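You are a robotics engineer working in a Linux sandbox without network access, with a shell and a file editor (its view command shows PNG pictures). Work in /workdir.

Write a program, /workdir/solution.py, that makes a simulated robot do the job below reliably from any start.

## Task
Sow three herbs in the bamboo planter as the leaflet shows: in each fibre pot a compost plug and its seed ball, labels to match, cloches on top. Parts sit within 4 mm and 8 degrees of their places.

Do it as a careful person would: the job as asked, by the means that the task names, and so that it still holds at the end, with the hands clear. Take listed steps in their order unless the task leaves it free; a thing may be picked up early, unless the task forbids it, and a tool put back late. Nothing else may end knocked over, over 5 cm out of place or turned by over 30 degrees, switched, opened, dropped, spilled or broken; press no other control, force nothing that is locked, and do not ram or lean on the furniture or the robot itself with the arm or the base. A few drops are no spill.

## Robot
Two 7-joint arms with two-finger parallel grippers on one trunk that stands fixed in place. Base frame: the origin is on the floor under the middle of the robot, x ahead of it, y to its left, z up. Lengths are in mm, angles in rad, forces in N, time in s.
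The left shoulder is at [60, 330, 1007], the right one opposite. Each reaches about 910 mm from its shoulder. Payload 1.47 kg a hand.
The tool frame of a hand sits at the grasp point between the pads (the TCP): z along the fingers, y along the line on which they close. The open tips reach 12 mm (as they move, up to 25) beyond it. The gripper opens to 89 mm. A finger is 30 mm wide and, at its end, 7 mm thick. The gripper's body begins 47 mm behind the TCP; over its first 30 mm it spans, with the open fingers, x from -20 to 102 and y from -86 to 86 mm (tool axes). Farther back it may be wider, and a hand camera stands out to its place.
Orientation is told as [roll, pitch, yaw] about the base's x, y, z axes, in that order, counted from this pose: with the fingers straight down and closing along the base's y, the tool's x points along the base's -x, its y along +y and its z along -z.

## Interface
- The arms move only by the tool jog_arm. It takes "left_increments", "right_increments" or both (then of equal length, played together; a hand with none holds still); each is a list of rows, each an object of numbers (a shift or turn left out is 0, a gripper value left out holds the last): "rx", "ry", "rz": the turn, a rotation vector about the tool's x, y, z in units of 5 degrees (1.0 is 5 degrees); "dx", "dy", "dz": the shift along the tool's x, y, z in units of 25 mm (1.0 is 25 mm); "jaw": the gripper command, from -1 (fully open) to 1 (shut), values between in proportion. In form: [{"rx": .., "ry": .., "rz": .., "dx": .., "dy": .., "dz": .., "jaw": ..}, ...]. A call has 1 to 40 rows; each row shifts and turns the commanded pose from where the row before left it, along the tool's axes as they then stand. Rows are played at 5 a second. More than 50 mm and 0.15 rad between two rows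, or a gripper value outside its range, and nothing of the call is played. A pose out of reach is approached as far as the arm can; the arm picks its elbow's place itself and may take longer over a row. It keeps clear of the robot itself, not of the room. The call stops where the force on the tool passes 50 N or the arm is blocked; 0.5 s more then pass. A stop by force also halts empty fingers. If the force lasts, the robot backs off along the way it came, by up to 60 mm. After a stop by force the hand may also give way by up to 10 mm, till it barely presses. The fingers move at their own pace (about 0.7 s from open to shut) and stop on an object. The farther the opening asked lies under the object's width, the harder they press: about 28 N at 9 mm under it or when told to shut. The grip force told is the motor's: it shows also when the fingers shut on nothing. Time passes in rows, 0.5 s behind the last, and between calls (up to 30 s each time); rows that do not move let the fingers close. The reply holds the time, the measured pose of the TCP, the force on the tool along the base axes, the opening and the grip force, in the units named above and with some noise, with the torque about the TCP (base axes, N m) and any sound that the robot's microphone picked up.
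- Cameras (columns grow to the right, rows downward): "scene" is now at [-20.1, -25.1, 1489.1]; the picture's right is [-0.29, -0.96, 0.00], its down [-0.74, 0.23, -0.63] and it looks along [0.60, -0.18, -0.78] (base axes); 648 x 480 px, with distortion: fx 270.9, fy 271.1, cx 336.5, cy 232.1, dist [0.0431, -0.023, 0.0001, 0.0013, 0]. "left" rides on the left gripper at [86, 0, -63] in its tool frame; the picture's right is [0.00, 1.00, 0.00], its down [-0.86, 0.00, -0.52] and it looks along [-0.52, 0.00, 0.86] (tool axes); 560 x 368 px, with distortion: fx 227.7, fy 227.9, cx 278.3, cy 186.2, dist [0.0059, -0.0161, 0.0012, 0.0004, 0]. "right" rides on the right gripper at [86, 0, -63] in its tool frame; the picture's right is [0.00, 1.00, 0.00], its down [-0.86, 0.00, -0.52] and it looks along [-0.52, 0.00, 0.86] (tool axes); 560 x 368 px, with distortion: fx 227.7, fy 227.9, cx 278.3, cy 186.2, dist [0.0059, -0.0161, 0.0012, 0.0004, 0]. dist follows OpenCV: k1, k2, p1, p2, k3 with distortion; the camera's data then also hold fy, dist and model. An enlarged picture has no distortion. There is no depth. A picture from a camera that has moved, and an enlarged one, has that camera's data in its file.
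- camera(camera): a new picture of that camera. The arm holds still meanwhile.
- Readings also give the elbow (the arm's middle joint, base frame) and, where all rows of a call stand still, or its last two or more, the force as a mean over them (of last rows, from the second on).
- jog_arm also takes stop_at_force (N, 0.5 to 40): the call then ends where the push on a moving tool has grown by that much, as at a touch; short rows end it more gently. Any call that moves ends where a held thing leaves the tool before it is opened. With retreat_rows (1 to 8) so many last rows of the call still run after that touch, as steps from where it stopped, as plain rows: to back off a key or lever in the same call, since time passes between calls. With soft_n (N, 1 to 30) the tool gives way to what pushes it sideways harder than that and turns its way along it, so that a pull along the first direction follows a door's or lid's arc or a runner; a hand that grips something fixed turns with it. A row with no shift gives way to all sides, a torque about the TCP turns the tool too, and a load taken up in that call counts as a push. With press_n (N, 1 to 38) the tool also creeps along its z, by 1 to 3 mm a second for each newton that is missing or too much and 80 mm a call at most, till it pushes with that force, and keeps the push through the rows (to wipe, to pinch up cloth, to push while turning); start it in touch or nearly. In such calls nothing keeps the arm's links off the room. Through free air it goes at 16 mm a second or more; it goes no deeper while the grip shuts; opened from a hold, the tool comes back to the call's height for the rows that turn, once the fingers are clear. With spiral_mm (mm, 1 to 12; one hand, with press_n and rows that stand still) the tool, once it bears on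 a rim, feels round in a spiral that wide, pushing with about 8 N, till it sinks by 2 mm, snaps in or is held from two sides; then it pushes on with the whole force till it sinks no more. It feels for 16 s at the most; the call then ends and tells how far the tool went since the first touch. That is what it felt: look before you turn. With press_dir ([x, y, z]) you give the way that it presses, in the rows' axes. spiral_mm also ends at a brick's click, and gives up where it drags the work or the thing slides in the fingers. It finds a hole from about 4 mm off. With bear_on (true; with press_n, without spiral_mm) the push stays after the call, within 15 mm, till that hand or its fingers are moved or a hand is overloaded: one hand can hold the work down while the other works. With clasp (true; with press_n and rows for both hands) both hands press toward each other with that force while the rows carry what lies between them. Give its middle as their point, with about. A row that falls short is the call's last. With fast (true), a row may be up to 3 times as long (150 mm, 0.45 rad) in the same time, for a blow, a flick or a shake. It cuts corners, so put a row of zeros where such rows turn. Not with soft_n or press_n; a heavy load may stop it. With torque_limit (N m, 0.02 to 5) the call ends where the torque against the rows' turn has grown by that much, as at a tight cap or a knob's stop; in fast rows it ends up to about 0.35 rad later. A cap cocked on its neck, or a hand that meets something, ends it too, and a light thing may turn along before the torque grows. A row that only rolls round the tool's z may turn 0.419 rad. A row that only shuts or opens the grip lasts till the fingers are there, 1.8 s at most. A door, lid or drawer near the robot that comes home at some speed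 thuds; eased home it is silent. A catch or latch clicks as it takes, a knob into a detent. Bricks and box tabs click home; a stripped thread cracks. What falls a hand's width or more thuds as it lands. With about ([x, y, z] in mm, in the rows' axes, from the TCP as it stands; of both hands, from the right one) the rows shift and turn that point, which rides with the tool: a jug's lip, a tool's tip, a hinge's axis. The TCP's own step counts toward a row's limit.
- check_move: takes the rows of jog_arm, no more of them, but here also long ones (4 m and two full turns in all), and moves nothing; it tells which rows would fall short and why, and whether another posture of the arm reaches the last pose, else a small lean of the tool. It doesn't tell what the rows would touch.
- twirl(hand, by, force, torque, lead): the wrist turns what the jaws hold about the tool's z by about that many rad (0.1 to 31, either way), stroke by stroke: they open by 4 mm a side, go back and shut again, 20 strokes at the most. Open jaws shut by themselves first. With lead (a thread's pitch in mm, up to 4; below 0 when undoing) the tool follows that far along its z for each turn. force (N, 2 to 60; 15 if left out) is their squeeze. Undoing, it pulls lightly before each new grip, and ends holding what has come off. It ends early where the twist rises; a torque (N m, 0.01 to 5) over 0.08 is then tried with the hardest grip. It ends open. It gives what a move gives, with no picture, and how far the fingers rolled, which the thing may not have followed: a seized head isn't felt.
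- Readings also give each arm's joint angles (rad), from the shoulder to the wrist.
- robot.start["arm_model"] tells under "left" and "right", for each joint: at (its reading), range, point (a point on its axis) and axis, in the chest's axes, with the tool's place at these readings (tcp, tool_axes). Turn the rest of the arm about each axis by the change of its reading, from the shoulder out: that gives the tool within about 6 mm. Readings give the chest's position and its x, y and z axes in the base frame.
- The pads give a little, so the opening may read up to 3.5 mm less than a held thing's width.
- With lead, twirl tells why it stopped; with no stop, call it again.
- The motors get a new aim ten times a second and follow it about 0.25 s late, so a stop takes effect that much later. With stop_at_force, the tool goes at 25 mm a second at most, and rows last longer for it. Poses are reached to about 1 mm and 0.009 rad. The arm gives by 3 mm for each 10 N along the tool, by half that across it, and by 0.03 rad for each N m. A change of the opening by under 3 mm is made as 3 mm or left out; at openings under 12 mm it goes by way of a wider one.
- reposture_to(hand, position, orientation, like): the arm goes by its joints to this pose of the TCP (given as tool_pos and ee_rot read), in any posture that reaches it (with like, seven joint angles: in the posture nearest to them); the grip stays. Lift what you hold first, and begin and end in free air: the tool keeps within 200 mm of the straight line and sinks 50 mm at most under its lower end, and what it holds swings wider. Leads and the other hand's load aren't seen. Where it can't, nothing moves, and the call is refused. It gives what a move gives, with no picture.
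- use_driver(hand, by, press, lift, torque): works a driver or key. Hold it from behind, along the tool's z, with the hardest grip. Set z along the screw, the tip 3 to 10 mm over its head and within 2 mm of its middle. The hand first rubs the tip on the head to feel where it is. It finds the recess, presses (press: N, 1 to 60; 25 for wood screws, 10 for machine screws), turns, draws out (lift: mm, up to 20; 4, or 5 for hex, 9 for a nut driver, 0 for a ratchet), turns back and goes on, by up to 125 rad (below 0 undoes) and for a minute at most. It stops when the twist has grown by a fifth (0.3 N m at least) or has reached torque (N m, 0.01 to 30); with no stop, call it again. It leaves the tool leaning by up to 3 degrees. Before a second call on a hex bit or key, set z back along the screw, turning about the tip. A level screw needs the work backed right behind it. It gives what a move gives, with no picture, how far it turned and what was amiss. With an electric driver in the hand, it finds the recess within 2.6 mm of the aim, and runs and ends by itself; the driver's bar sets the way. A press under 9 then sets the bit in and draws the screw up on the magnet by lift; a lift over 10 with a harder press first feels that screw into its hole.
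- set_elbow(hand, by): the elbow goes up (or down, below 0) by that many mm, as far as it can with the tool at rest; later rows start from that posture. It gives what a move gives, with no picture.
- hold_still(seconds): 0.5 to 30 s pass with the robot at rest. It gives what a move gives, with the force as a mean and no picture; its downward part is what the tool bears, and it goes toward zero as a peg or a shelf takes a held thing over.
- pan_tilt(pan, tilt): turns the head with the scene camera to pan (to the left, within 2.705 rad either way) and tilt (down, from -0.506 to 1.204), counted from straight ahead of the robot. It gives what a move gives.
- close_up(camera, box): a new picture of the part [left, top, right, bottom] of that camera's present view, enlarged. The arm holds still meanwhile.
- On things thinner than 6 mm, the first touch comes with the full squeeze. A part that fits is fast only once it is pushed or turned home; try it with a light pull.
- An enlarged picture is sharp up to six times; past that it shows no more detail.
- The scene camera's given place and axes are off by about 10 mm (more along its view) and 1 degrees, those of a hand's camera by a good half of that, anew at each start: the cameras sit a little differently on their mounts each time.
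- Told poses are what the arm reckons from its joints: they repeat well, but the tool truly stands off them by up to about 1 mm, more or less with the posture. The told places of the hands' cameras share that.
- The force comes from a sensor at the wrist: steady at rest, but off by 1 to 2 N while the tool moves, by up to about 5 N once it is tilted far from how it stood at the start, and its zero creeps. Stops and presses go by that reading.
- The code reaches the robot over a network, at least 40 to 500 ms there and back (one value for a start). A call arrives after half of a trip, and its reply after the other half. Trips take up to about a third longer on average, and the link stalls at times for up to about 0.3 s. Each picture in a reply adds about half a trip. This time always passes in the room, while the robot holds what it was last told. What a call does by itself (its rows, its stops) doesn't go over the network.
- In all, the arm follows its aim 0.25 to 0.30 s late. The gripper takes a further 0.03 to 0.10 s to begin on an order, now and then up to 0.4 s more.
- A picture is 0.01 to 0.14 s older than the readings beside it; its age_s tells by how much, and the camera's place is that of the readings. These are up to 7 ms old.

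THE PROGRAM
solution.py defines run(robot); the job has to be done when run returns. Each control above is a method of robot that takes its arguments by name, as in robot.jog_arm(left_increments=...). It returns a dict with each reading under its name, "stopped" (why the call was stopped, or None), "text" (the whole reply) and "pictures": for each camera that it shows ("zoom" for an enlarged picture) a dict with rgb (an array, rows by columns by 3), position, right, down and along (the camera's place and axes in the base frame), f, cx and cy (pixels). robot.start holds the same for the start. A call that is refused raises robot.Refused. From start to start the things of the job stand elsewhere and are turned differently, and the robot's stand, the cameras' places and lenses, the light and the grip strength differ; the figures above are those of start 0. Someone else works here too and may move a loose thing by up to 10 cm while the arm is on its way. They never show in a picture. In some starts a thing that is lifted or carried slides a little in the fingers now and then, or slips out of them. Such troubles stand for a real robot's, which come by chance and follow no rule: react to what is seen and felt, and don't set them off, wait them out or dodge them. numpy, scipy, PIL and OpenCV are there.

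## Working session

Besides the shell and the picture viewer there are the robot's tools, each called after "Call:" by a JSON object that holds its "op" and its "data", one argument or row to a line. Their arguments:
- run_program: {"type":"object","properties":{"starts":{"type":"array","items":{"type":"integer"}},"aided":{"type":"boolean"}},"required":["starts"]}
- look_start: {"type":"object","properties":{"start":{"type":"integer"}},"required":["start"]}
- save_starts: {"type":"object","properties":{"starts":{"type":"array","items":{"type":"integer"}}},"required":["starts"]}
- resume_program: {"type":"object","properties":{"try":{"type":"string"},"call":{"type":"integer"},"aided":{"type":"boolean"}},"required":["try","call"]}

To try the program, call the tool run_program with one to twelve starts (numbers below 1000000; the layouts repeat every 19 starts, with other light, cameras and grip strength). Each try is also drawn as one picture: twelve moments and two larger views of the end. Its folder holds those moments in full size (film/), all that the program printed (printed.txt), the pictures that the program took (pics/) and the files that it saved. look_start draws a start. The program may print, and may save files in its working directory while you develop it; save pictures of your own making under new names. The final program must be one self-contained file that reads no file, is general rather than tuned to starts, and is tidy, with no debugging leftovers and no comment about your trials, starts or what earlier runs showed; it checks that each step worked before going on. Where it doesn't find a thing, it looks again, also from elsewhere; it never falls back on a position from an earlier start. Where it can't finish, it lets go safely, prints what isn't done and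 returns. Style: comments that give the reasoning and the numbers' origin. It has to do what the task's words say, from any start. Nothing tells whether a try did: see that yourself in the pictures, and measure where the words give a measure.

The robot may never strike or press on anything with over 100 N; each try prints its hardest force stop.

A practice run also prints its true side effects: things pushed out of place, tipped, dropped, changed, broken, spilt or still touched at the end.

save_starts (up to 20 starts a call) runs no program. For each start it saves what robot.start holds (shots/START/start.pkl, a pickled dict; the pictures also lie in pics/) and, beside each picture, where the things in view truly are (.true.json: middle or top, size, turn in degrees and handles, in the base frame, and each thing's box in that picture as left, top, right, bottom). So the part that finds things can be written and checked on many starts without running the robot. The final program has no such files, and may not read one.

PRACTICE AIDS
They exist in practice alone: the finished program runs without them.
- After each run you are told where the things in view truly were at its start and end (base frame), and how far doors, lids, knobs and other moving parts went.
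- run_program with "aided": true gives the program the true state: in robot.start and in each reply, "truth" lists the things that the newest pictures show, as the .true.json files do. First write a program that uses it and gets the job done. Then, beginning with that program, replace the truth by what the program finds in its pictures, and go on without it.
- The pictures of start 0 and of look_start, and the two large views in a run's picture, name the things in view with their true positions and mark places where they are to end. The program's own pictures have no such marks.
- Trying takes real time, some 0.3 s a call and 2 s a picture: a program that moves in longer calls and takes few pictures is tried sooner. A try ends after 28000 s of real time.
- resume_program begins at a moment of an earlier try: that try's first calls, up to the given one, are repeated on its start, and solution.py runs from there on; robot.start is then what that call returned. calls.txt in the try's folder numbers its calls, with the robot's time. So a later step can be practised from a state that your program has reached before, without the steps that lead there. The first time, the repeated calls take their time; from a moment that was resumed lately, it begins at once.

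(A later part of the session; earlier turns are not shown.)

Call:
{"op": "run_program", "data": {
  "starts": [1,2,3,4,5,6],
  "aided": true
}}

```text
start 1: the program ran to its end; ended at 388 s after 472 calls; force stops 0; side effects: none; picture: runs/006_start1/film.png
truly, at the start (base frame, mm): bamboo planter middle [675.0, -230.0, 757.0], turned -47.0 degrees; fibre pot middle [362.0, -131.0, 769.0], turned -35.0 degrees; compost plug middle [315.0, -64.0, 761.0], turned -23.0 degrees; red seed ball middle [555.0, -277.0, 761.0], turned -31.0 degrees; red basil label middle [649.0, -365.0, 794.0], turned -45.0 degrees; clear cloche middle [747.0, -478.0, 780.0], turned -50.0 degrees; fibre pot middle [450.0, -68.0, 769.0], turned -31.0 degrees; compost plug middle [389.0, -17.0, 761.0], turned -42.0 degrees; yellow seed ball middle [470.0, -225.0, 761.0], turned -31.0 degrees; yellow dill label middle [684.0, -401.0, 794.0], turned -45.0 degrees; clear cloche middle [818.0, -401.0, 780.0], turned -51.0 degrees; fibre pot middle [550.0, -27.0, 769.0], turned -31.0 degrees; compost plug middle [479.0, 78.0, 761.0], turned -43.0 degrees; blue seed ball middle [512.0, -251.0, 761.0], turned -31.0 degrees; blue parsley label middle [614.0, -330.0, 794.0], turned -45.0 degrees; clear cloche middle [842.0, -550.0, 780.0], turned -50.0 degrees
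truly, at the end (base frame, mm): bamboo planter middle [675.0, -230.0, 757.0], turned -47.0 degrees; fibre pot middle [362.0, -131.0, 769.0], turned -35.0 degrees; compost plug middle [315.0, -64.0, 761.0], turned -23.0 degrees; red seed ball middle [555.0, -277.0, 761.0], turned -31.0 degrees; red basil label middle [649.0, -365.0, 794.0], turned -45.0 degrees; clear cloche middle [747.0, -478.0, 780.0], turned -50.0 degrees; fibre pot middle [450.0, -68.0, 769.0], turned -31.0 degrees; compost plug middle [389.0, -17.0, 761.0], turned -42.0 degrees; yellow seed ball middle [470.0, -225.0, 761.0], turned -31.0 degrees; yellow dill label middle [684.0, -401.0, 794.0], turned -45.0 degrees; clear cloche middle [818.0, -401.0, 780.0], turned -51.0 degrees; fibre pot middle [550.0, -27.0, 769.0], turned -31.0 degrees; compost plug middle [479.0, 78.0, 761.0], turned -43.0 degrees; blue seed ball middle [512.0, -251.0, 761.0], turned -31.0 degrees; blue parsley label middle [614.0, -330.0, 794.0], turned -45.0 degrees; clear cloche middle [842.0, -550.0, 780.0], turned -50.0 degrees
950.2] 164.28711866784337 30 err [-248.   257.6   16.5] [  34.1    8.7 -117.9] F [0.1, 0.3, -0.1] w 44.5 0.0 q [ 2.4 -1.7 -0.9  1.6 -1.6  2.2 -3.1] [] []
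cloche-1.0 364.9 go [ 842.5 -550.1  865.2] 164.28711866784337 30 err [-248.   257.6  101.5] [  34.1    8.7 -117.9] F [0.1, 0.3, -0.3] w 44.5 0.2 q [ 2.4 -1.7 -0.9  1.6 -1.6  2.2 -3.1] [] []
cloche-1.0 365.9 go [ 842.5 -550.1  835.2] 164.28711866784337 30 err [-248.   257.6  131.5] [  34.1    8.7 -117.9] F [0.5, 0.7, -0.4] w 44.5 0.1 q [ 2.4 -1.7 -0.9  1.6 -1.6  2.2 -3.1] [] []
cloche-1.0 EMPTY (10.3, 0.1)
cloche-1.0 369.3 go [ 842.5 -550.1  950.2] 164.28711866784337 30 err [-248.   257.6   16.5] [  34.1    8.7 -117.9] F [0.2, 0.6, -0.6] w 44.5 0.0 q [ 2.4 -1.7 -0.9  1.6 -1.6  2.2 -3.1] [] []
cloche-1.1 371.6 go [ 842.5 -550.1  950.2] 164.28711866784337 30 err [-248.   257.6   16.5] [  34.1    8.7 -117.9] F [0.2, 0.6, -0.5] w 44.5 0.1 q [ 2.4 -1.7 -0.9  1.6 -1.6  2.2 -3.1] [] []
cloche-1.1 373.1 go [ 842.5 -550.1  865.2] 164.28711866784337 30 err [-248.   257.6  101.5] [  34.1    8.7 -117.9] F [0.2, 0.5, -0.6] w 44.5 0.0 q [ 2.4 -1.7 -0.9  1.6 -1.6  2.2 -3.1] [] []
cloche-1.1 374.0 go [ 842.5 -550.1  835.2] 164.28711866784337 30 err [-248.   257.6  131.5] [  34.1    8.7 -117.9] F [0.2, 0.6, -0.6] w 44.5 0.1 q [ 2.4 -1.7 -0.9  1.6 -1.6  2.2 -3.1] [] []
cloche-1.1 EMPTY (10.3, 0.0)
cloche-1.1 377.5 go [ 842.5 -550.1  950.2] 164.28711866784337 30 err [-248.   257.6   16.5] [  34.1    8.7 -117.9] F [0.2, 0.8, -0.1] w 44.5 0.1 q [ 2.4 -1.7 -0.9  1.6 -1.6  2.2 -3.1] [] []
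cloche-1.2 379.7 go [ 842.5 -550.1  950.2] 164.28711866784337 30 err [-248.   257.6   16.5] [  34.1    8.7 -117.9] F [0.1, 0.6, -0.4] w 44.5 0.0 q [ 2.4 -1.7 -0.9  1.6 -1.6  2.2 -3.1] [] []
cloche-1.2 381.3 go [ 842.5 -550.1  865.2] 164.28711866784337 30 err [-248.   257.6  101.5] [  34.1    8.7 -117.9] F [0.2, 0.7, -0.3] w 44.5 0.0 q [ 2.4 -1.7 -0.9  1.6 -1.6  2.2 -3.1] [] []
cloche-1.2 382.3 go [ 842.5 -550.1  835.2] 164.28711866784337 30 err [-248.   257.6  131.5] [  34.1    8.7 -117.9] F [0.1, 0.2, -0.4] w 44.5 0.0 q [ 2.4 -1.7 -0.9  1.6 -1.6  2.2 -3.1] [] []
cloche-1.2 EMPTY (10.3, 0.0)
cloche-1.2 385.7 go [ 842.5 -550.1  950.2] 164.28711866784337 30 err [-248.   257.6   16.5] [  34.1    8.7 -117.9] F [0.3, 0.4, -0.2] w 44.5 0.1 q [ 2.4 -1.7 -0.9  1.6 -1.6  2.2 -3.1] [] []
cloche-1.2 386.9 go [ 480. -500. 1000.] 150 10 err [114.5 207.5 -33.3] [  10.4    1.5 -106.4] F [0.2, 0.6, -0.7] w 44.5 0.1 q [ 2.4 -1.7 -0.9  1.6 -1.6  2.2 -3.1] [] []

start 2: the program ran to its end; ended at 372 s after 334 calls; force stops 0; side effects: none; picture: runs/006_start2/film.png
truly, at the start (base frame, mm): bamboo planter middle [650.0, -238.0, 757.0], turned -51.0 degrees; fibre pot middle [393.0, -155.0, 769.0], turned -65.0 degrees; compost plug middle [311.0, -63.0, 761.0], turned -13.0 degrees; red seed ball middle [531.0, -322.0, 761.0], turned -44.0 degrees; red basil label middle [626.0, -399.0, 794.0], turned -52.0 degrees; clear cloche middle [736.0, -513.0, 780.0], turned -48.0 degrees; fibre pot middle [475.0, -97.0, 769.0], turned -37.0 degrees; compost plug middle [407.0, -55.0, 761.0], turned -38.0 degrees; yellow seed ball middle [459.0, -253.0, 761.0], turned -44.0 degrees; yellow dill label middle [657.0, -438.0, 794.0], turned -52.0 degrees;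 clear cloche middle [848.0, -357.0, 780.0], turned -48.0 degrees; fibre pot middle [542.0, -25.0, 769.0], turned -34.0 degrees; compost plug middle [487.0, 55.0, 761.0], turned -9.0 degrees; blue seed ball middle [495.0, -288.0, 761.0], turned -44.0 degrees; blue parsley label middle [595.0, -360.0, 794.0], turned -52.0 degrees; clear cloche middle [867.0, -540.0, 780.0], turned -28.0 degrees
truly, at the end (base frame, mm): bamboo planter middle [650.0, -238.0, 757.0], turned -51.0 degrees; fibre pot middle [695.0, -315.0, 780.0], turned -64.0 degrees; compost plug middle [693.0, -316.0, 775.0], turned -5.0 degrees; red seed ball middle [586.0, -176.0, 791.0], turned -44.0 degrees; red basil label middle [629.0, -141.0, 794.0], turned -51.0 degrees; clear cloche middle [684.0, -317.0, 814.0], turned -33.0 degrees; fibre pot middle [642.0, -244.0, 777.0], turned -36.0 degrees; compost plug middle [643.0, -246.0, 772.0], turned -34.0 degrees; yellow seed ball middle [642.0, -244.0, 791.0], turned -43.0 degrees; yellow dill label middle [684.0, -210.0, 794.0], turned -51.0 degrees; clear cloche middle [640.0, -240.0, 814.0], turned -45.0 degrees; fibre pot middle [586.0, -176.0, 777.0], turned -36.0 degrees; compost plug middle [586.0, -177.0, 772.0], turned -6.0 degrees; blue seed ball middle [688.0, -317.0, 792.0], turned -36.0 degrees; blue parsley label middle [740.0, -278.0, 794.0], turned -50.0 degrees; clear cloche middle [587.0, -176.0, 814.0], turned -13.0 degrees
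.6, -0.1, 34.8]), 1) (array([-0.3,  0.3, 34.3]), 1)
plug1.0 ok pitch 0 grip (44.3, 16.0) 44.3 16.2 [-1.   0.1 39.7] (array([-1.6,  0.1, 38.8]), 0) (array([-1.3,  0.2, 39.3]), 0)
plug0.0 ok pitch 0 grip (43.7, 16.4) 43.7 16.1 [ 0.6 -0.  39.7] (array([-0.5,  0.5, 38.8]), 0) (array([-1.1,  0.5, 39.7]), 0)
plug-1.0 ok pitch 0 grip (44.0, 16.2) 44.0 16.2 [-0.   0.8 40.3] (array([-0.8, -0. , 39.6]), 0) (array([-0. ,  0.1, 39.6]), 0)
ball-1.0 ok pitch 0 grip (18.0, 13.5) 18.0 13.4 [-0.7 -0.1 21.4] (array([-1. , -0.3, 20.9]), 0) (array([ 0.1,  1. , 21.1]), 0)
ball0.0 ok pitch 0 grip (18.0, 14.2) 18.0 13.4 [ 0.2  0.4 20.5] (array([-0.3, -0.4, 20.4]), 2) (array([ 0.6,  1.1, 20.5]), 2)
ball1.0 ok pitch 0 grip (18.0, 14.0) 18.0 13.6 [-0.5  0.1 20.8] (array([-0.6, -0.4, 20.8]), 1) (array([-0.5, -0.1, 20.4]), 1)
label-1.0 ok pitch 0 grip (2.5, 24.1) 2.5 24.4 [ 0.2 -0.1 51.4] (array([ 0.2, -0. , 50.2]), 1) (array([ 1.2,  0.5, 50.7]), 0)
label0.0 ok pitch 0 grip (2.5, 24.5) 2.5 24.0 [-0.4 -1.4 51. ] (array([-0.1,  0.4, 50.7]), 0) (array([-0.4,  0.1, 50.6]), 0)
label0.0 BAD [ -2.5  -1.6 794. ] 2
label1.0 ok pitch 0 grip (2.5, 24.6) 2.5 24.9 [-0.3 -0.2 52. ] (array([-0. ,  0.1, 50.8]), 0) (array([ 0.3,  0. , 51. ]), 0)
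cloche1.0 ok pitch 20 grip (17.7, 19.4) 17.7 19.0 [-24.   -0.2  48.6] (array([-23.7,   0.1,  48.2]), 1) (array([-23.5,   0. ,  48.2]), 0)
cloche0.0 MOVED fibre pot [697.0, -312.0, 777.0] -> [695.0, -315.0, 780.0] tilt 10 yaw -65.0 -64.0 t 336.3 hand [645.7, -244.6, 912.1]
cloche0.0 MOVED compost plug [699.0, -313.0, 772.0] -> [693.0, -316.0, 775.0] tilt 10 yaw -10.0 -5.0 t 336.3 hand [645.7, -244.6, 912.1]
cloche0.0 MOVED blue seed ball [697.0, -312.0, 791.0] -> [688.0, -317.0, 792.0] tilt 6 yaw -44.0 -36.0 t 336.3 hand [645.7, -244.6, 912.1]
cloche0.0 MOVED clear cloche [698.0, -314.0, 814.0] -> [684.0, -317.0, 814.0] tilt 0 yaw -33.0 -33.0 t 336.3 hand [645.7, -244.6, 912.1]
cloche0.0 ok pitch 25 grip (18.0, 20.0) 18.0 20.2 [-26.   -0.3  49.9] (array([-27. ,   0.9,  50. ]), 0) (array([-26.1,   0.3,  49.7]), 0)
cloche-1.0 347.5 go [ 865.  -539.5  950.1] 165.4138139317636 35 err [-1.5 -0.5 -3.6] [ 0.4  0.6 -0.2] F [-0.4, -1.5, 2.7] w 43.7 0.0 q [-0.5  1.1  0.7  0.7 -0.8  0.8  0.3] [] []
cloche-1.0 MOVED clear cloche [643.0, -245.0, 814.0] -> [640.0, -240.0, 814.0] tilt 0 yaw -46.0 -45.0 t 361.3 hand [584.4, -176.3, 911.3]
cloche-1.0 ok pitch 35 grip (17.7, 20.3) 17.7 19.9 [-31.5  -0.3  46.4] (array([-30.9,   1.5,  45. ]), 0) (array([-31. ,   0.5,  47. ]), 1)

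start 3: the program ran to its end; ended at 370 s after 358 calls; force stops 0; side effects: none; picture: runs/006_start3/film.png
truly, at the start (base frame, mm): bamboo planter middle [659.0, -210.0, 757.0], turned -38.0 degrees; fibre pot middle [410.0, -175.0, 769.0], turned -47.0 degrees; compost plug middle [315.0, -103.0, 761.0], turned -37.0 degrees; red seed ball middle [547.0, -287.0, 761.0], turned -28.0 degrees; red basil label middle [650.0, -374.0, 794.0], turned -42.0 degrees; clear cloche middle [742.0, -470.0, 780.0], turned -43.0 degrees; fibre pot middle [481.0, -95.0, 769.0], turned -35.0 degrees; compost plug middle [379.0, -71.0, 761.0], turned -55.0 degrees; yellow seed ball middle [459.0, -239.0, 761.0], turned -28.0 degrees; yellow dill label middle [687.0, -407.0, 794.0], turned -42.0 degrees; clear cloche middle [803.0, -366.0, 780.0], turned -19.0 degrees; fibre pot middle [565.0, 23.0, 769.0], turned -71.0 degrees; compost plug middle [448.0, 67.0, 761.0], turned -58.0 degrees; blue seed ball middle [503.0, -263.0, 761.0], turned -28.0 degrees; blue parsley label middle [613.0, -340.0, 794.0], turned -42.0 degrees; clear cloche middle [895.0, -510.0, 780.0], turned -22.0 degrees
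truly, at the end (base frame, mm): bamboo planter middle [659.0, -210.0, 757.0], turned -38.0 degrees; fibre pot middle [722.0, -272.0, 777.0], turned -50.0 degrees; compost plug middle [722.0, -271.0, 772.0], turned -38.0 degrees; red seed ball middle [584.0, -164.0, 791.0], turned -19.0 degrees; red basil label middle [618.0, -119.0, 794.0], turned -38.0 degrees; clear cloche middle [723.0, -275.0, 814.0], turned -32.0 degrees; fibre pot middle [652.0, -218.0, 777.0], turned -33.0 degrees; compost plug middle [653.0, -217.0, 772.0], turned -53.0 degrees; yellow seed ball middle [653.0, -217.0, 791.0], turned -28.0 degrees; yellow dill label middle [688.0, -173.0, 794.0], turned -38.0 degrees; clear cloche middle [653.0, -218.0, 814.0], turned -17.0 degrees; fibre pot middle [584.0, -164.0, 777.0], turned -71.0 degrees; compost plug middle [584.0, -164.0, 772.0], turned -52.0 degrees; blue seed ball middle [724.0, -272.0, 791.0], turned -28.0 degrees; blue parsley label middle [755.0, -230.0, 794.0], turned -38.0 degrees; clear cloche middle [583.0, -164.0, 814.0], turned -10.0 degrees
ilt 0 yaw -35.0 -34.0 t 55.7 hand [480.3, -95.1, 877.9]
pot0.1 ok pitch 0 grip (54.8, 4.8) 54.8 4.8 [-0.7  1.  35.5] (array([-1.6, -0.6, 34.7]), 0) (array([-0.3,  1.1, 35.2]), 1)
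pot-1.0 85.2 go [565.   23.  833.2] 142.0 0 err [ 0.2  0.1 -1.4] [-0.3  0.5 -0. ] F [-0.2, -0.1, -0.1] w 52.9 0.1 q [-0.   0.8  0.9  1.5 -0.7  1.1  1.7] ['stopped in row 2 (right hand): the held thing left the too ['stopped in row 2 (right hand): the held thing left the tool; the commanded pose is now the measured one']
pot-1.0 LOST at [565.2, 23.1, 831.8] 85.2 52.9 0.1
   now {'name': 'fibre pot', 'centre': [567.0, 22.0, 769.0], 'size': [62.0, 62.0, 58.0], 'yaw': -72.0, 'tilt': 0, 'foot_top_z': [740.0, 798.0]}
pot-1.1 ok pitch 0 grip (54.4, 4.6) 54.0 4.2 [-0.6 -0.4 35. ] (array([-0.6,  0.5, 34.9]), 0) (array([-0.8,  0.6, 34.2]), 0)
plug1.0 ok pitch 0 grip (44.8, 22.2) 44.8 21.6 [-0.1 -0.1 39.7] (array([-0.4, -0.1, 39.4]), 0) (array([-0.4, -0.6, 39.7]), 0)
plug0.0 ok pitch 0 grip (43.7, 16.3) 43.7 16.5 [-0.5  0.5 39.6] (array([-0.4, -0.8, 39. ]), 0) (array([ 0.4,  0.5, 39.7]), 1)
plug-1.0 ok pitch 0 grip (44.4, 16.1) 44.4 16.3 [-0.6  0.1 39.7] (array([-1.2,  0. , 38.5]), 1) (array([-0.8,  0.3, 39.2]), 1)
ball-1.0 ok pitch 0 grip (18.1, 15.9) 18.1 16.0 [-0.4  0.7 21.3] (array([-0.3, -0.4, 20.7]), 2) (array([-0.4,  0.2, 20.5]), 2)
ball-1.0 BAD [ 5.00e-01 -3.00e-01  7.91e+02] 12
ball0.0 ok pitch 0 grip (18.1, 16.1) 18.1 16.4 [ 0.2  0.5 20.7] (array([ 0.5, -0.9, 19.8]), 4) (array([ 0.3, -0.3, 19.9]), 3)
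ball1.0 ok pitch 0 grip (18.1, 16.8) 18.1 16.0 [-1.2 -0.8 22. ] (array([-1.5, -0.7, 20.7]), 2) (array([-1.9, -0.5, 20.9]), 2)
label-1.0 ok pitch 0 grip (2.2, 24.6) 2.2 24.6 [-0.9 -0.6 51.5] (array([ 0. ,  0.4, 50.2]), 0) (array([-0.1, -0.1, 50.6]), 0)
label0.0 ok pitch 0 grip (2.2, 24.6) 2.2 24.1 [ 0.9 -0.3 51.1] (array([ 0.8, -0.3, 50.2]), 0) (array([ 1.6, -0.8, 49.4]), 0)
label1.0 ok pitch 5 grip (2.2, 24.5) 2.2 24.2 [-2.3  0.2 50.9] (array([-2.5, -0.5, 50.5]), 0) (array([-2.8,  0.2, 50.7]), 0)
label1.0 BAD [ -2.3  -2.9 794. ] 3
cloche1.0 ok pitch 20 grip (17.8, 19.1) 17.8 19.3 [-23.3  -0.   48.9] (array([-22.6,   0.4,  48.6]), 0) (array([-22.8,  -0.7,  48.4]), 0)
cloche1.0 BAD [ 8.00e-01 -2.90e+00  8.14e+02] 0
cloche0.0 ok pitch 20 grip (18.1, 20.5) 18.1 20.0 [-23.5   0.3  48.7] (array([-22.7,  -0.4,  47.8]), 1) (array([-23.4,  -0.7,  49. ]), 0)
cloche-1.0 ok pitch 40 grip (17.8, 19.4) 17.8 20.4 [-31.5  -1.   44.9] (array([-32.2,   0.1,  45.2]), 1) (array([-31.1,   0.5,  45.4]), 0)

start 4: the program ran to its end; ended at 347 s after 334 calls; force stops 0; side effects: none; picture: runs/006_start4/film.png
truly, at the start (base frame, mm): bamboo planter middle [662.0, -196.0, 757.0], turned -45.0 degrees; fibre pot middle [392.0, -155.0, 769.0], turned -44.0 degrees; compost plug middle [321.0, -102.0, 761.0], turned -60.0 degrees; red seed ball middle [542.0, -341.0, 761.0], turned -47.0 degrees; red basil label middle [646.0, -406.0, 794.0], turned -64.0 degrees; clear cloche middle [766.0, -523.0, 780.0], turned -59.0 degrees; fibre pot middle [452.0, -85.0, 769.0], turned -40.0 degrees; compost plug middle [369.0, -44.0, 761.0], turned -66.0 degrees; yellow seed ball middle [474.0, -267.0, 761.0], turned -47.0 degrees; yellow dill label middle [668.0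, -451.0, 794.0], turned -64.0 degrees; clear cloche middle [822.0, -352.0, 780.0], turned -57.0 degrees; fibre pot middle [558.0, 35.0, 769.0], turned -52.0 degrees; compost plug middle [464.0, 52.0, 761.0], turned -30.0 degrees; blue seed ball middle [508.0, -304.0, 761.0], turned -47.0 degrees; blue parsley label middle [624.0, -361.0, 794.0], turned -64.0 degrees; clear cloche middle [855.0, -473.0, 780.0], turned -42.0 degrees
truly, at the end (base frame, mm): bamboo planter middle [662.0, -196.0, 757.0], turned -45.0 degrees; fibre pot middle [718.0, -265.0, 777.0], turned -44.0 degrees; compost plug middle [717.0, -265.0, 772.0], turned -60.0 degrees; red seed ball middle [592.0, -141.0, 791.0], turned -47.0 degrees; red basil label middle [630.0, -103.0, 794.0], turned -45.0 degrees; clear cloche middle [717.0, -266.0, 814.0], turned -44.0 degrees; fibre pot middle [654.0, -204.0, 777.0], turned -38.0 degrees; compost plug middle [656.0, -203.0, 772.0], turned -61.0 degrees; yellow seed ball middle [655.0, -203.0, 791.0], turned -47.0 degrees; yellow dill label middle [695.0, -162.0, 794.0], turned -45.0 degrees; clear cloche middle [656.0, -203.0, 814.0], turned -56.0 degrees; fibre pot middle [593.0, -141.0, 777.0], turned -54.0 degrees; compost plug middle [593.0, -142.0, 772.0], turned -30.0 degrees; blue seed ball middle [717.0, -264.0, 791.0], turned -47.0 degrees; blue parsley label middle [755.0, -226.0, 794.0], turned -45.0 degrees; clear cloche middle [593.0, -142.0, 814.0], turned -32.0 degrees
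pot1.0 ok pitch 0 grip (55.2, 5.5) 55.2 4.2 [ 0.4  0.5 34.5] (array([ 0.8,  0.4, 34.6]), 1) (array([ 0.1, -0.4, 35.6]), 0)
pot0.0 ok pitch 0 grip (54.8, 5.2) 54.8 4.0 [-0.3 -0.1 34.9] (array([-1.1,  0.3, 34.9]), 1) (array([-0.8,  0.3, 34.9]), 1)
pot-1.0 ok pitch 0 grip (55.2, 3.8) 55.2 4.1 [ 0.2  0.  34.9] (array([-0.5, -0.4, 34.6]), 0) (array([ 0.4, -0.4, 34.9]), 0)
plug1.0 ok pitch 0 grip (43.6, 13.4) 43.6 14.3 [-0.3  1.1 40.1] (array([-0.4, -0.3, 39.8]), 0) (array([-0.1,  0.4, 40.1]), 0)
plug0.0 ok pitch 0 grip (44.4, 16.3) 44.4 16.4 [-0.3  0.9 39.9] (array([-0.6,  0.1, 39.3]), 0) (array([-0.6,  0.3, 39.6]), 0)
plug-1.0 ok pitch 0 grip (43.6, 13.1) 43.6 13.5 [ 0.5  0.8 39.6] (array([ 0.2, -0. , 38.8]), 0) (array([-0.2,  0.3, 38.5]), 0)
ball-1.0 ok pitch 0 grip (18.0, 13.8) 18.0 13.3 [ 0.2 -0.1 21. ] (array([ 0. , -0.2, 20.2]), 2) (array([-0.1,  0.1, 20.4]), 3)
ball0.0 ok pitch 0 grip (18.0, 13.8) 18.0 13.6 [-0.6 -0.4 20.7] (array([-1.7, -0.1, 19.9]), 3) (array([-0.7,  0. , 20.3]), 3)
ball0.0 BAD [1.00e-01 1.00e-01 7.91e+02] 7
ball1.0 ok pitch 0 grip (18.0, 13.2) 18.0 13.5 [-0.1 -0.4 20.5] (array([-0.5, -0.4, 20.3]), 2) (array([ 0.2,  0.2, 19.4]), 2)
label-1.0 ok pitch 0 grip (2.4, 24.6) 2.4 24.7 [ 0.6  0.  51.7] (array([ 0.9, -0.1, 50.9]), 0) (array([ 0.8, -0.4, 51.5]), 0)
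label-1.0 BAD [ -3.   -2.5 794. ] 3
label0.0 ok pitch 0 grip (2.4, 24.6) 2.4 24.9 [-0.6  0.1 51. ] (array([ 0.5,  0.2, 49.7]), 0) (array([-1.1, -0.2, 50. ]), 0)
label1.0 ok pitch 10 grip (2.4, 24.5) 2.4 24.9 [-5.2 -0.3 51.5] (array([-5.7, -0.2, 50.6]), 0) (array([-6. ,  0.5, 50.9]), 0)
label1.0 BAD [ -2.5  -1.  794. ] 3
cloche1.0 282.7 go [ 771.3 -524.5  949.6] 164.71055189451155 20 err [ 1.4  3.2 -0.3] [-0.1  0.   0. ] F [-0.3, 0.1, 0.7] w 43.9 0.1 q [-0.7  0.9  0.8  1.1 -0.7  1.   0.3] [] []
cloche1.0 ok pitch 20 grip (18.0, 19.6) 18.0 19.1 [-24.1   0.1  49.8] (array([-23.9,   1. ,  49.2]), 1) (array([-24.3,   0.1,  49.7]), 0)
cloche0.0 ok pitch 20 grip (17.6, 19.7) 17.6 19.4 [-24.2  -0.9  49.5] (array([-24.3,   0.4,  49.4]), 0) (array([-23.9,  -0.2,  49.3]), 0)
cloche-1.0 ok pitch 30 grip (17.6, 19.9) 17.6 19.9 [-28.   -0.4  47.8] (array([-27.3,   0.5,  46.7]), 0) (array([-27.5,  -0.9,  48. ]), 0)

start 5: the program ran to its end; ended at 326 s after 472 calls; force stops 0; side effects: none; picture: runs/006_start5/film.png
truly, at the start (base frame, mm): bamboo planter middle [661.0, -236.0, 757.0], turned -56.0 degrees; fibre pot middle [401.0, -163.0, 769.0], turned -74.0 degrees; compost plug middle [332.0, -100.0, 761.0], turned -69.0 degrees; red seed ball middle [523.0, -323.0, 761.0], turned -45.0 degrees; red basil label middle [626.0, -393.0, 794.0], turned -48.0 degrees; clear cloche middle [746.0, -492.0, 780.0], turned -47.0 degrees; fibre pot middle [492.0, -119.0, 769.0], turned -37.0 degrees; compost plug middle [376.0, -37.0, 761.0], turned -45.0 degrees; yellow seed ball middle [452.0, -252.0, 761.0], turned -45.0 degrees; yellow dill label middle [659.0, -430.0, 794.0], turned -48.0 degrees; clear cloche middle [855.0, -355.0, 780.0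], turned -39.0 degrees; fibre pot middle [604.0, 12.0, 769.0], turned -55.0 degrees; compost plug middle [519.0, 75.0, 761.0], turned -23.0 degrees; blue seed ball middle [487.0, -287.0, 761.0], turned -45.0 degrees; blue parsley label middle [592.0, -356.0, 794.0], turned -48.0 degrees; clear cloche middle [837.0, -564.0, 780.0], turned -51.0 degrees
truly, at the end (base frame, mm): bamboo planter middle [661.0, -236.0, 757.0], turned -56.0 degrees; fibre pot middle [401.0, -163.0, 769.0], turned -74.0 degrees; compost plug middle [332.0, -100.0, 761.0], turned -69.0 degrees; red seed ball middle [523.0, -323.0, 761.0], turned -45.0 degrees; red basil label middle [626.0, -393.0, 794.0], turned -48.0 degrees; clear cloche middle [746.0, -492.0, 780.0], turned -47.0 degrees; fibre pot middle [492.0, -119.0, 769.0], turned -37.0 degrees; compost plug middle [376.0, -37.0, 761.0], turned -45.0 degrees; yellow seed ball middle [452.0, -252.0, 761.0], turned -45.0 degrees; yellow dill label middle [659.0, -430.0, 794.0], turned -48.0 degrees; clear cloche middle [855.0, -355.0, 780.0], turned -39.0 degrees; fibre pot middle [604.0, 12.0, 769.0], turned -55.0 degrees; compost plug middle [519.0, 75.0, 761.0], turned -23.0 degrees; blue seed ball middle [487.0, -287.0, 761.0], turned -45.0 degrees; blue parsley label middle [592.0, -356.0, 794.0], turned -48.0 degrees; clear cloche middle [837.0, -564.0, 780.0], turned -51.0 degrees
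o [ 837.5 -564.1  950.2] 163.2398891676072 30 err [-206.   288.9   10.8] [  23.9    8.8 -126.3] F [-0.1, 0.1, 0.3] w 44.0 0.1 q [ 2.6 -1.5 -1.   1.2 -1.6  2.3 -3.1] [] []
cloche-1.0 306.3 go [ 837.5 -564.1  865.2] 163.2398891676072 30 err [-206.   288.9   95.8] [  23.9    8.8 -126.3] F [-0.1, 0.0, 0.3] w 44.0 0.1 q [ 2.6 -1.5 -1.   1.2 -1.6  2.3 -3.1] [] []
cloche-1.0 307.1 go [ 837.5 -564.1  835.2] 163.2398891676072 30 err [-206.   288.9  125.8] [  23.9    8.8 -126.3] F [-0.1, 0.1, 0.2] w 44.0 0.1 q [ 2.6 -1.5 -1.   1.2 -1.6  2.3 -3.1] [] []
cloche-1.0 EMPTY (10.0, 0.0)
cloche-1.0 310.4 go [ 837.5 -564.1  950.2] 163.2398891676072 30 err [-206.   288.9   10.8] [  23.9    8.8 -126.3] F [-0.1, 0.0, 0.2] w 44.0 0.0 q [ 2.6 -1.5 -1.   1.2 -1.6  2.3 -3.1] [] []
cloche-1.1 312.1 go [ 837.5 -564.1  950.2] 163.2398891676072 30 err [-206.   288.9   10.8] [  23.9    8.8 -126.3] F [0.0, 0.1, 0.3] w 44.0 0.2 q [ 2.6 -1.5 -1.   1.2 -1.6  2.3 -3.1] [] []
cloche-1.1 313.2 go [ 837.5 -564.1  865.2] 163.2398891676072 30 err [-206.   288.9   95.8] [  23.9    8.8 -126.3] F [0.0, 0.0, 0.5] w 44.0 0.0 q [ 2.6 -1.5 -1.   1.2 -1.6  2.3 -3.1] [] []
cloche-1.1 314.1 go [ 837.5 -564.1  835.2] 163.2398891676072 30 err [-206.   288.9  125.8] [  23.9    8.8 -126.3] F [0.0, 0.1, 0.2] w 44.0 0.1 q [ 2.6 -1.5 -1.   1.2 -1.6  2.3 -3.1] [] []
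cloche-1.1 EMPTY (10.0, 0.0)
cloche-1.1 317.3 go [ 837.5 -564.1  950.2] 163.2398891676072 30 err [-206.   288.9   10.8] [  23.9    8.8 -126.3] F [0.0, 0.2, 0.2] w 44.0 0.1 q [ 2.6 -1.5 -1.   1.2 -1.6  2.3 -3.1] [] []
cloche-1.2 319.1 go [ 837.5 -564.1  950.2] 163.2398891676072 30 err [-206.   288.9   10.8] [  23.9    8.8 -126.3] F [-0.2, 0.1, 0.2] w 44.0 0.1 q [ 2.6 -1.5 -1.   1.2 -1.6  2.3 -3.1] [] []
cloche-1.2 320.2 go [ 837.5 -564.1  865.2] 163.2398891676072 30 err [-206.   288.9   95.8] [  23.9    8.8 -126.3] F [-0.1, 0.1, 0.2] w 44.0 0.1 q [ 2.6 -1.5 -1.   1.2 -1.6  2.3 -3.1] [] []
cloche-1.2 321.0 go [ 837.5 -564.1  835.2] 163.2398891676072 30 err [-206.   288.9  125.8] [  23.9    8.8 -126.3] F [0.1, 0.0, 0.3] w 44.0 0.0 q [ 2.6 -1.5 -1.   1.2 -1.6  2.3 -3.1] [] []
cloche-1.2 EMPTY (10.0, 0.0)
cloche-1.2 324.3 go [ 837.5 -564.1  950.2] 163.2398891676072 30 err [-206.   288.9   10.8] [  23.9    8.8 -126.3] F [0.0, 0.1, 0.2] w 44.0 0.1 q [ 2.6 -1.5 -1.   1.2 -1.6  2.3 -3.1] [] []
cloche-1.2 325.2 go [ 480. -500. 1000.] 150 10 err [151.5 224.8 -39. ] [   0.     4.6 -114. ] F [0.1, -0.1, 0.3] w 44.0 0.0 q [ 2.6 -1.5 -1.   1.2 -1.6  2.3 -3.1] [] []

start 6: the program ran to its end; ended at 378 s after 334 calls; force stops 0; side effects: none; picture: runs/006_start6/film.png
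truly, at the start (base frame, mm): bamboo planter middle [642.0, -233.0, 757.0], turned -33.0 degrees; fibre pot middle [408.0, -159.0, 769.0], turned -52.0 degrees; compost plug middle [311.0, -74.0, 761.0], turned -54.0 degrees; red seed ball middle [523.0, -292.0, 761.0], turned -43.0 degrees; red basil label middle [611.0, -388.0, 794.0], turned -47.0 degrees; clear cloche middle [761.0, -519.0, 780.0], turned -35.0 degrees; fibre pot middle [469.0, -92.0, 769.0], turned -43.0 degrees; compost plug middle [375.0, -39.0, 761.0], turned -60.0 degrees; yellow seed ball middle [450.0, -224.0, 761.0], turned -43.0 degrees; yellow dill label middle [644.0, -425.0, 794.0], turned -47.0 degrees; clear cloche middle [900.0, -318.0, 780.0], turned -34.0 degrees; fibre pot middle [526.0, -19.0, 769.0], turned -56.0 degrees; compost plug middle [444.0, 28.0, 761.0], turned -14.0 degrees; blue seed ball middle [486.0, -258.0, 761.0], turned -43.0 degrees; blue parsley label middle [577.0, -351.0, 794.0], turned -47.0 degrees; clear cloche middle [893.0, -490.0, 780.0], turned -41.0 degrees
truly, at the end (base frame, mm): bamboo planter middle [642.0, -233.0, 757.0], turned -33.0 degrees; fibre pot middle [711.0, -290.0, 777.0], turned -49.0 degrees; compost plug middle [712.0, -289.0, 772.0], turned -50.0 degrees; red seed ball middle [562.0, -194.0, 791.0], turned -43.0 degrees; red basil label middle [592.0, -147.0, 794.0], turned -33.0 degrees; clear cloche middle [711.0, -291.0, 814.0], turned -19.0 degrees; fibre pot middle [638.0, -241.0, 777.0], turned -53.0 degrees; compost plug middle [638.0, -242.0, 772.0], turned -64.0 degrees; yellow seed ball middle [638.0, -244.0, 791.0], turned -44.0 degrees; yellow dill label middle [666.0, -194.0, 795.0], turned -33.0 degrees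; clear cloche middle [636.0, -242.0, 814.0], turned -34.0 degrees; fibre pot middle [563.0, -193.0, 777.0], turned -52.0 degrees; compost plug middle [562.0, -194.0, 772.0], turned -20.0 degrees; blue seed ball middle [711.0, -289.0, 791.0], turned -43.0 degrees; blue parsley label middle [740.0, -242.0, 794.0], turned -33.0 degrees; clear cloche middle [564.0, -193.0, 814.0], turned -30.0 degrees
pot1.0 SLID pitch 0 grip (54.8, 4.0) 54.8 3.8 [-0.6 -0.4 35.2] (array([-0.,  2., 35.]), 1) (array([-0.1,  2.2, 36. ]), 1)
pot0.0 ok pitch 0 grip (54.5, 4.7) 53.9 4.3 [-0.3  0.  36. ] (array([-1.4,  0.8, 35.6]), 2) (array([-0.4,  2. , 36.3]), 1)
pot-1.0 grip ['stopped in row 1 (right hand): the held thing left the tool; the commanded pose is now the measured one']
pot-1.0 ok pitch 0 grip (57.7, 10.4) 54.5 4.0 [ 0.   0.3 34.5] (array([ 0.8,  1.2, 34.5]), 1) (array([ 0.6,  1.3, 34.5]), 1)
plug1.0 SLID pitch 0 grip (44.4, 16.0) 44.4 16.2 [-0.8 -0.1 38.6] (array([-0.8, -0.3, 38.6]), 0) (array([-0.7,  2.2, 39.3]), 1)
plug0.0 ok pitch 0 grip (44.7, 16.3) 44.7 16.5 [-0.2 -0.1 39.1] (array([-0.6,  0.2, 38.9]), 0) (array([-0.3,  1.2, 40.5]), 1)
plug-1.0 ok pitch 0 grip (44.1, 16.3) 44.1 16.3 [-0.8 -0.4 39.1] (array([-0.7,  0.5, 38.1]), 0) (array([-1.6,  0.4, 38.2]), 0)
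ball-1.0 ok pitch 0 grip (18.0, 13.3) 18.0 13.3 [-0.3  0.1 21.3] (array([-1. , -0. , 20.5]), 3) (array([-0.3,  0.1, 20.4]), 3)
ball0.0 SLID pitch 0 grip (18.0, 13.2) 18.0 13.6 [-0.7 -0.5 20.4] (array([-0.8,  0.1, 20. ]), 4) (array([-1.8,  0.7, 20.3]), 4)
ball0.0 BAD [  1.4  -2.6 791. ] 1
ball1.0 ok pitch 0 grip (18.0, 13.1) 18.0 13.2 [-0.3 -0.9 20.2] (array([-0.4,  0.1, 19.5]), 2) (array([-0.3,  1.3, 20.3]), 2)
label-1.0 MOVED blue parsley label [577.0, -351.0, 794.0] -> [574.0, -354.0, 794.0] tilt 2 yaw -47.0 -47.0 t 245.7 hand [611.0, -388.4, 940.8]
label-1.0 SLID pitch 0 grip (2.3, 24.6) 2.3 24.5 [-0.3 -1.3 51.6] (array([-0.3,  0.1, 49.8]), 0) (array([-0. ,  1.1, 50.5]), 0)
label0.0 ok pitch 0 grip (2.3, 24.7) 2.3 24.6 [-0.3 -0.3 51. ] (array([ 0.9,  0.6, 49.6]), 0) (array([-0.7,  0.7, 50.6]), 0)
label1.0 ok pitch 0 grip (2.3, 24.7) 2.3 24.2 [-1.  -0.6 51.2] (array([-0.8, -0. , 50.7]), 0) (array([-1.1,  0.5, 51. ]), 0)
cloche1.0 SLID pitch 20 grip (18.0, 18.9) 18.0 19.0 [-23.2  -1.4  49.4] (array([-23.2,   1.2,  49.5]), 0) (array([-24.3,   1.8,  49.9]), 1)
cloche0.0 ok pitch 40 grip (17.7, 19.5) 17.7 19.8 [-32.4   0.5  44.9] (array([-32.4,   1.9,  44.8]), 0) (array([-31.6,   0.6,  44.7]), 0)
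cloche-1.0 SLID pitch 40 grip (18.0, 19.8) 18.0 20.0 [-32.    0.4  44.8] (array([-31.5,   1.1,  45.2]), 0) (array([-29.7,   1.1,  44.7]), 0)
```

```bash
cd /workdir; head -12 runs/006_start3/printed.txt | cut -c1-330; for s in 1 2 3 4 5 6; do grep -h MOVED runs/006_start$s/printed.txt | cut -c1-170 | head -3; done; head -3 runs/006_start1/printed.txt | cut -c1-200; python3 -c "
import pickle,numpy as np
for s in range(19):
    d=pickle.load(open(f'shots/{s}/start.pkl','rb')); print(s,np.round(d['right_joint angles'],1),np.round(d['right_elbow']),np.round(d['left_joint angles'],1))
"
```

```text
pot1.0 ok pitch 0 grip (54.4, 5.0) 54.0 4.3 [-0.1  1.4 34.9] (array([-0.6,  0.7, 34.9]), 0) (array([ 0.1,  0.2, 35. ]), 0)
pot0.0 EMPTY (52.5, 0.0)
pot0.0 MOVED fibre pot [481.0, -95.0, 769.0] -> [456.0, -12.0, 769.0] tilt 0 yaw -35.0 -34.0 t 55.7 hand [480.3, -95.1, 877.9]
pot0.1 ok pitch 0 grip (54.8, 4.8) 54.8 4.8 [-0.7  1.  35.5] (array([-1.6, -0.6, 34.7]), 0) (array([-0.3,  1.1, 35.2]), 1)
pot-1.0 85.2 go [565.   23.  833.2] 142.0 0 err [ 0.2  0.1 -1.4] [-0.3  0.5 -0. ] F [-0.2, -0.1, -0.1] w 52.9 0.1 q [-0.   0.8  0.9  1.5 -0.7  1.1  1.7] ['stopped in row 2 (right hand): the held thing left the too ['stopped in row 2 (right hand): the held thing left the tool; the commanded pose is now the measured one']
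pot-1.0 LOST at [565.2, 23.1, 831.8] 85.2 52.9 0.1
   now {'name': 'fibre pot', 'centre': [567.0, 22.0, 769.0], 'size': [62.0, 62.0, 58.0], 'yaw': -72.0, 'tilt': 0, 'foot_top_z': [740.0, 798.0]}
pot-1.1 ok pitch 0 grip (54.4, 4.6) 54.0 4.2 [-0.6 -0.4 35. ] (array([-0.6,  0.5, 34.9]), 0) (array([-0.8,  0.6, 34.2]), 0)
plug1.0 ok pitch 0 grip (44.8, 22.2) 44.8 21.6 [-0.1 -0.1 39.7] (array([-0.4, -0.1, 39.4]), 0) (array([-0.4, -0.6, 39.7]), 0)
plug0.0 ok pitch 0 grip (43.7, 16.3) 43.7 16.5 [-0.5  0.5 39.6] (array([-0.4, -0.8, 39. ]), 0) (array([ 0.4,  0.5, 39.7]), 1)
plug-1.0 ok pitch 0 grip (44.4, 16.1) 44.4 16.3 [-0.6  0.1 39.7] (array([-1.2,  0. , 38.5]), 1) (array([-0.8,  0.3, 39.2]), 1)
ball-1.0 ok pitch 0 grip (18.1, 15.9) 18.1 16.0 [-0.4  0.7 21.3] (array([-0.3, -0.4, 20.7]), 2) (array([-0.4,  0.2, 20.5]), 2)
cloche0.0 MOVED fibre pot [697.0, -312.0, 777.0] -> [695.0, -315.0, 780.0] tilt 10 yaw -65.0 -64.0 t 336.3 hand [645.7, -244.6, 912.1]
cloche0.0 MOVED compost plug [699.0, -313.0, 772.0] -> [693.0, -316.0, 775.0] tilt 10 yaw -10.0 -5.0 t 336.3 hand [645.7, -244.6, 912.1]
cloche0.0 MOVED blue seed ball [697.0, -312.0, 791.0] -> [688.0, -317.0, 792.0] tilt 6 yaw -44.0 -36.0 t 336.3 hand [645.7, -244.6, 912.1]
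pot0.0 MOVED fibre pot [481.0, -95.0, 769.0] -> [456.0, -12.0, 769.0] tilt 0 yaw -35.0 -34.0 t 55.7 hand [480.3, -95.1, 877.9]
label-1.0 MOVED blue parsley label [577.0, -351.0, 794.0] -> [574.0, -354.0, 794.0] tilt 2 yaw -47.0 -47.0 t 245.7 hand [611.0, -388.4, 940.8]
start 4.2 go [ 400. -560. 1100.] 30 0 err [ 1.2 11.2 -1.7] [ 0.2 -0.1 -1.5] F [0.0, 0.7, -0.2] w 88.9 0.1 q [ 1.9 -1.7 -0.4  1.7 -1.4  2.7 -3.1] [] []
start 9.7 go [ 631.1 -270.9  950. ] 43.0 0 err [-34.4 -25.7  17.5] [-0.   0.2 -0.1] F [-0.2, 0.4, -0.2] w 88.9 0.0 q [ 2.3 -1.6 -1.   1.6 -1.5  2.1 -3.1] [] []
start 12.1 go [ 675. -230. 1000.] 43.0 15 err [-76.6 -64.  -31.2] [ 10.2 -10.8  -0.1] F [-0.2, -0.2, 0.1] w 88.9 0.1 q [ 2.3 -1.6 -1.   1.6 -1.6  2.1 -3.1] [] []
0 [-1.3 -0.3  0.8  2.1  0.3  1.3  2.5] [  82. -258. 1295.] [ 0.4  0.1  0.3  1.8 -0.   1.2 -2.4]
1 [ 1.3 -0.8 -0.9  2.1 -0.6  1.6 -2.6] [  46. -531. 1226.] [ 0.6 -0.1  0.1  1.8  0.   1.5 -2.4]
2 [-1.1 -0.7  0.5  2.2  0.3  1.6  2.5] [  14. -187. 1264.] [ 0.6  0.2  0.1  1.5 -0.   1.4 -2.4]
3 [-1.2 -0.4  0.8  2.1  0.3  1.3  2.6] [  73. -252. 1294.] [ 0.2  0.4  0.4  1.4 -0.2  1.3 -2.5]
4 [-1.1 -0.6  0.7  2.1  0.3  1.5  2.7] [  30. -209. 1277.] [ 0.5  0.1  0.2  1.6 -0.   1.4 -2.5]
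5 [ 1.2 -1.1 -0.8  2.4 -0.7  1.6 -2.4] [  16. -568. 1180.] [ 0.5  0.2  0.2  1.6 -0.   1.3 -2.4]
6 [-1.2 -0.5  0.7  2.2  0.3  1.4  2.5] [  52. -216. 1282.] [ 0.5  0.1  0.2  1.7 -0.   1.3 -2.4]
7 [-1.2 -0.4  0.7  2.2  0.3  1.2  2.6] [  70. -256. 1295.] [ 0.8 -0.1 -0.   1.8 -0.   1.5 -2.4]
8 [-1.1 -0.7  0.6  2.2  0.4  1.5  2.6] [  15. -177. 1258.] [ 0.7 -0.1  0.1  1.9  0.   1.4 -2.4]
9 [-1.3 -0.4  0.8  2.1  0.3  1.3  2.5] [  74. -235. 1289.] [ 0.5  0.2  0.3  1.6 -0.   1.3 -2.4]
10 [ 1.1 -0.8 -0.6  2.2 -0.4  1.6 -2.5] [ 1.000e+00 -4.980e+02  1.246e+03] [ 0.3  0.3  0.4  1.6 -0.1  1.3 -2.4]
11 [-1.3 -0.3  0.8  1.9  0.2  1.4  2.6] [  83. -273. 1298.] [ 0.4  0.1  0.2  1.6 -0.   1.5 -2.5]
12 [-1.2 -0.4  0.8  2.1  0.3  1.3  2.6] [  66. -254. 1295.] [ 0.4  0.1  0.2  1.6 -0.   1.4 -2.5]
13 [-1.2 -0.3  0.8  2.   0.2  1.4  2.6] [  74. -261. 1296.] [ 0.5  0.1  0.2  1.7 -0.   1.3 -2.4]
14 [-1.1 -0.3  0.8  2.1  0.2  1.3  2.7] [  74. -277. 1300.] [ 0.5  0.1  0.2  1.8 -0.   1.2 -2.5]
15 [-1.  -0.4  0.5  2.1  0.2  1.4  2.6] [  43. -251. 1293.] [ 0.6  0.2  0.1  1.5 -0.   1.5 -2.4]
16 [-1.2 -0.3  0.8  2.1  0.2  1.3  2.7] [  68. -258. 1296.] [ 0.6  0.2  0.1  1.7 -0.   1.3 -2.4]
17 [ 1.4 -0.8 -1.   2.1 -0.7  1.6 -2.6] [  60. -530. 1227.] [ 0.4  0.1  0.2  1.7 -0.   1.3 -2.5]
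18 [-1.1 -0.3  0.8  1.9  0.2  1.5  2.8] [  66. -263. 1297.] [ 0.5  0.2  0.2  1.5 -0.   1.5 -2.4]
```

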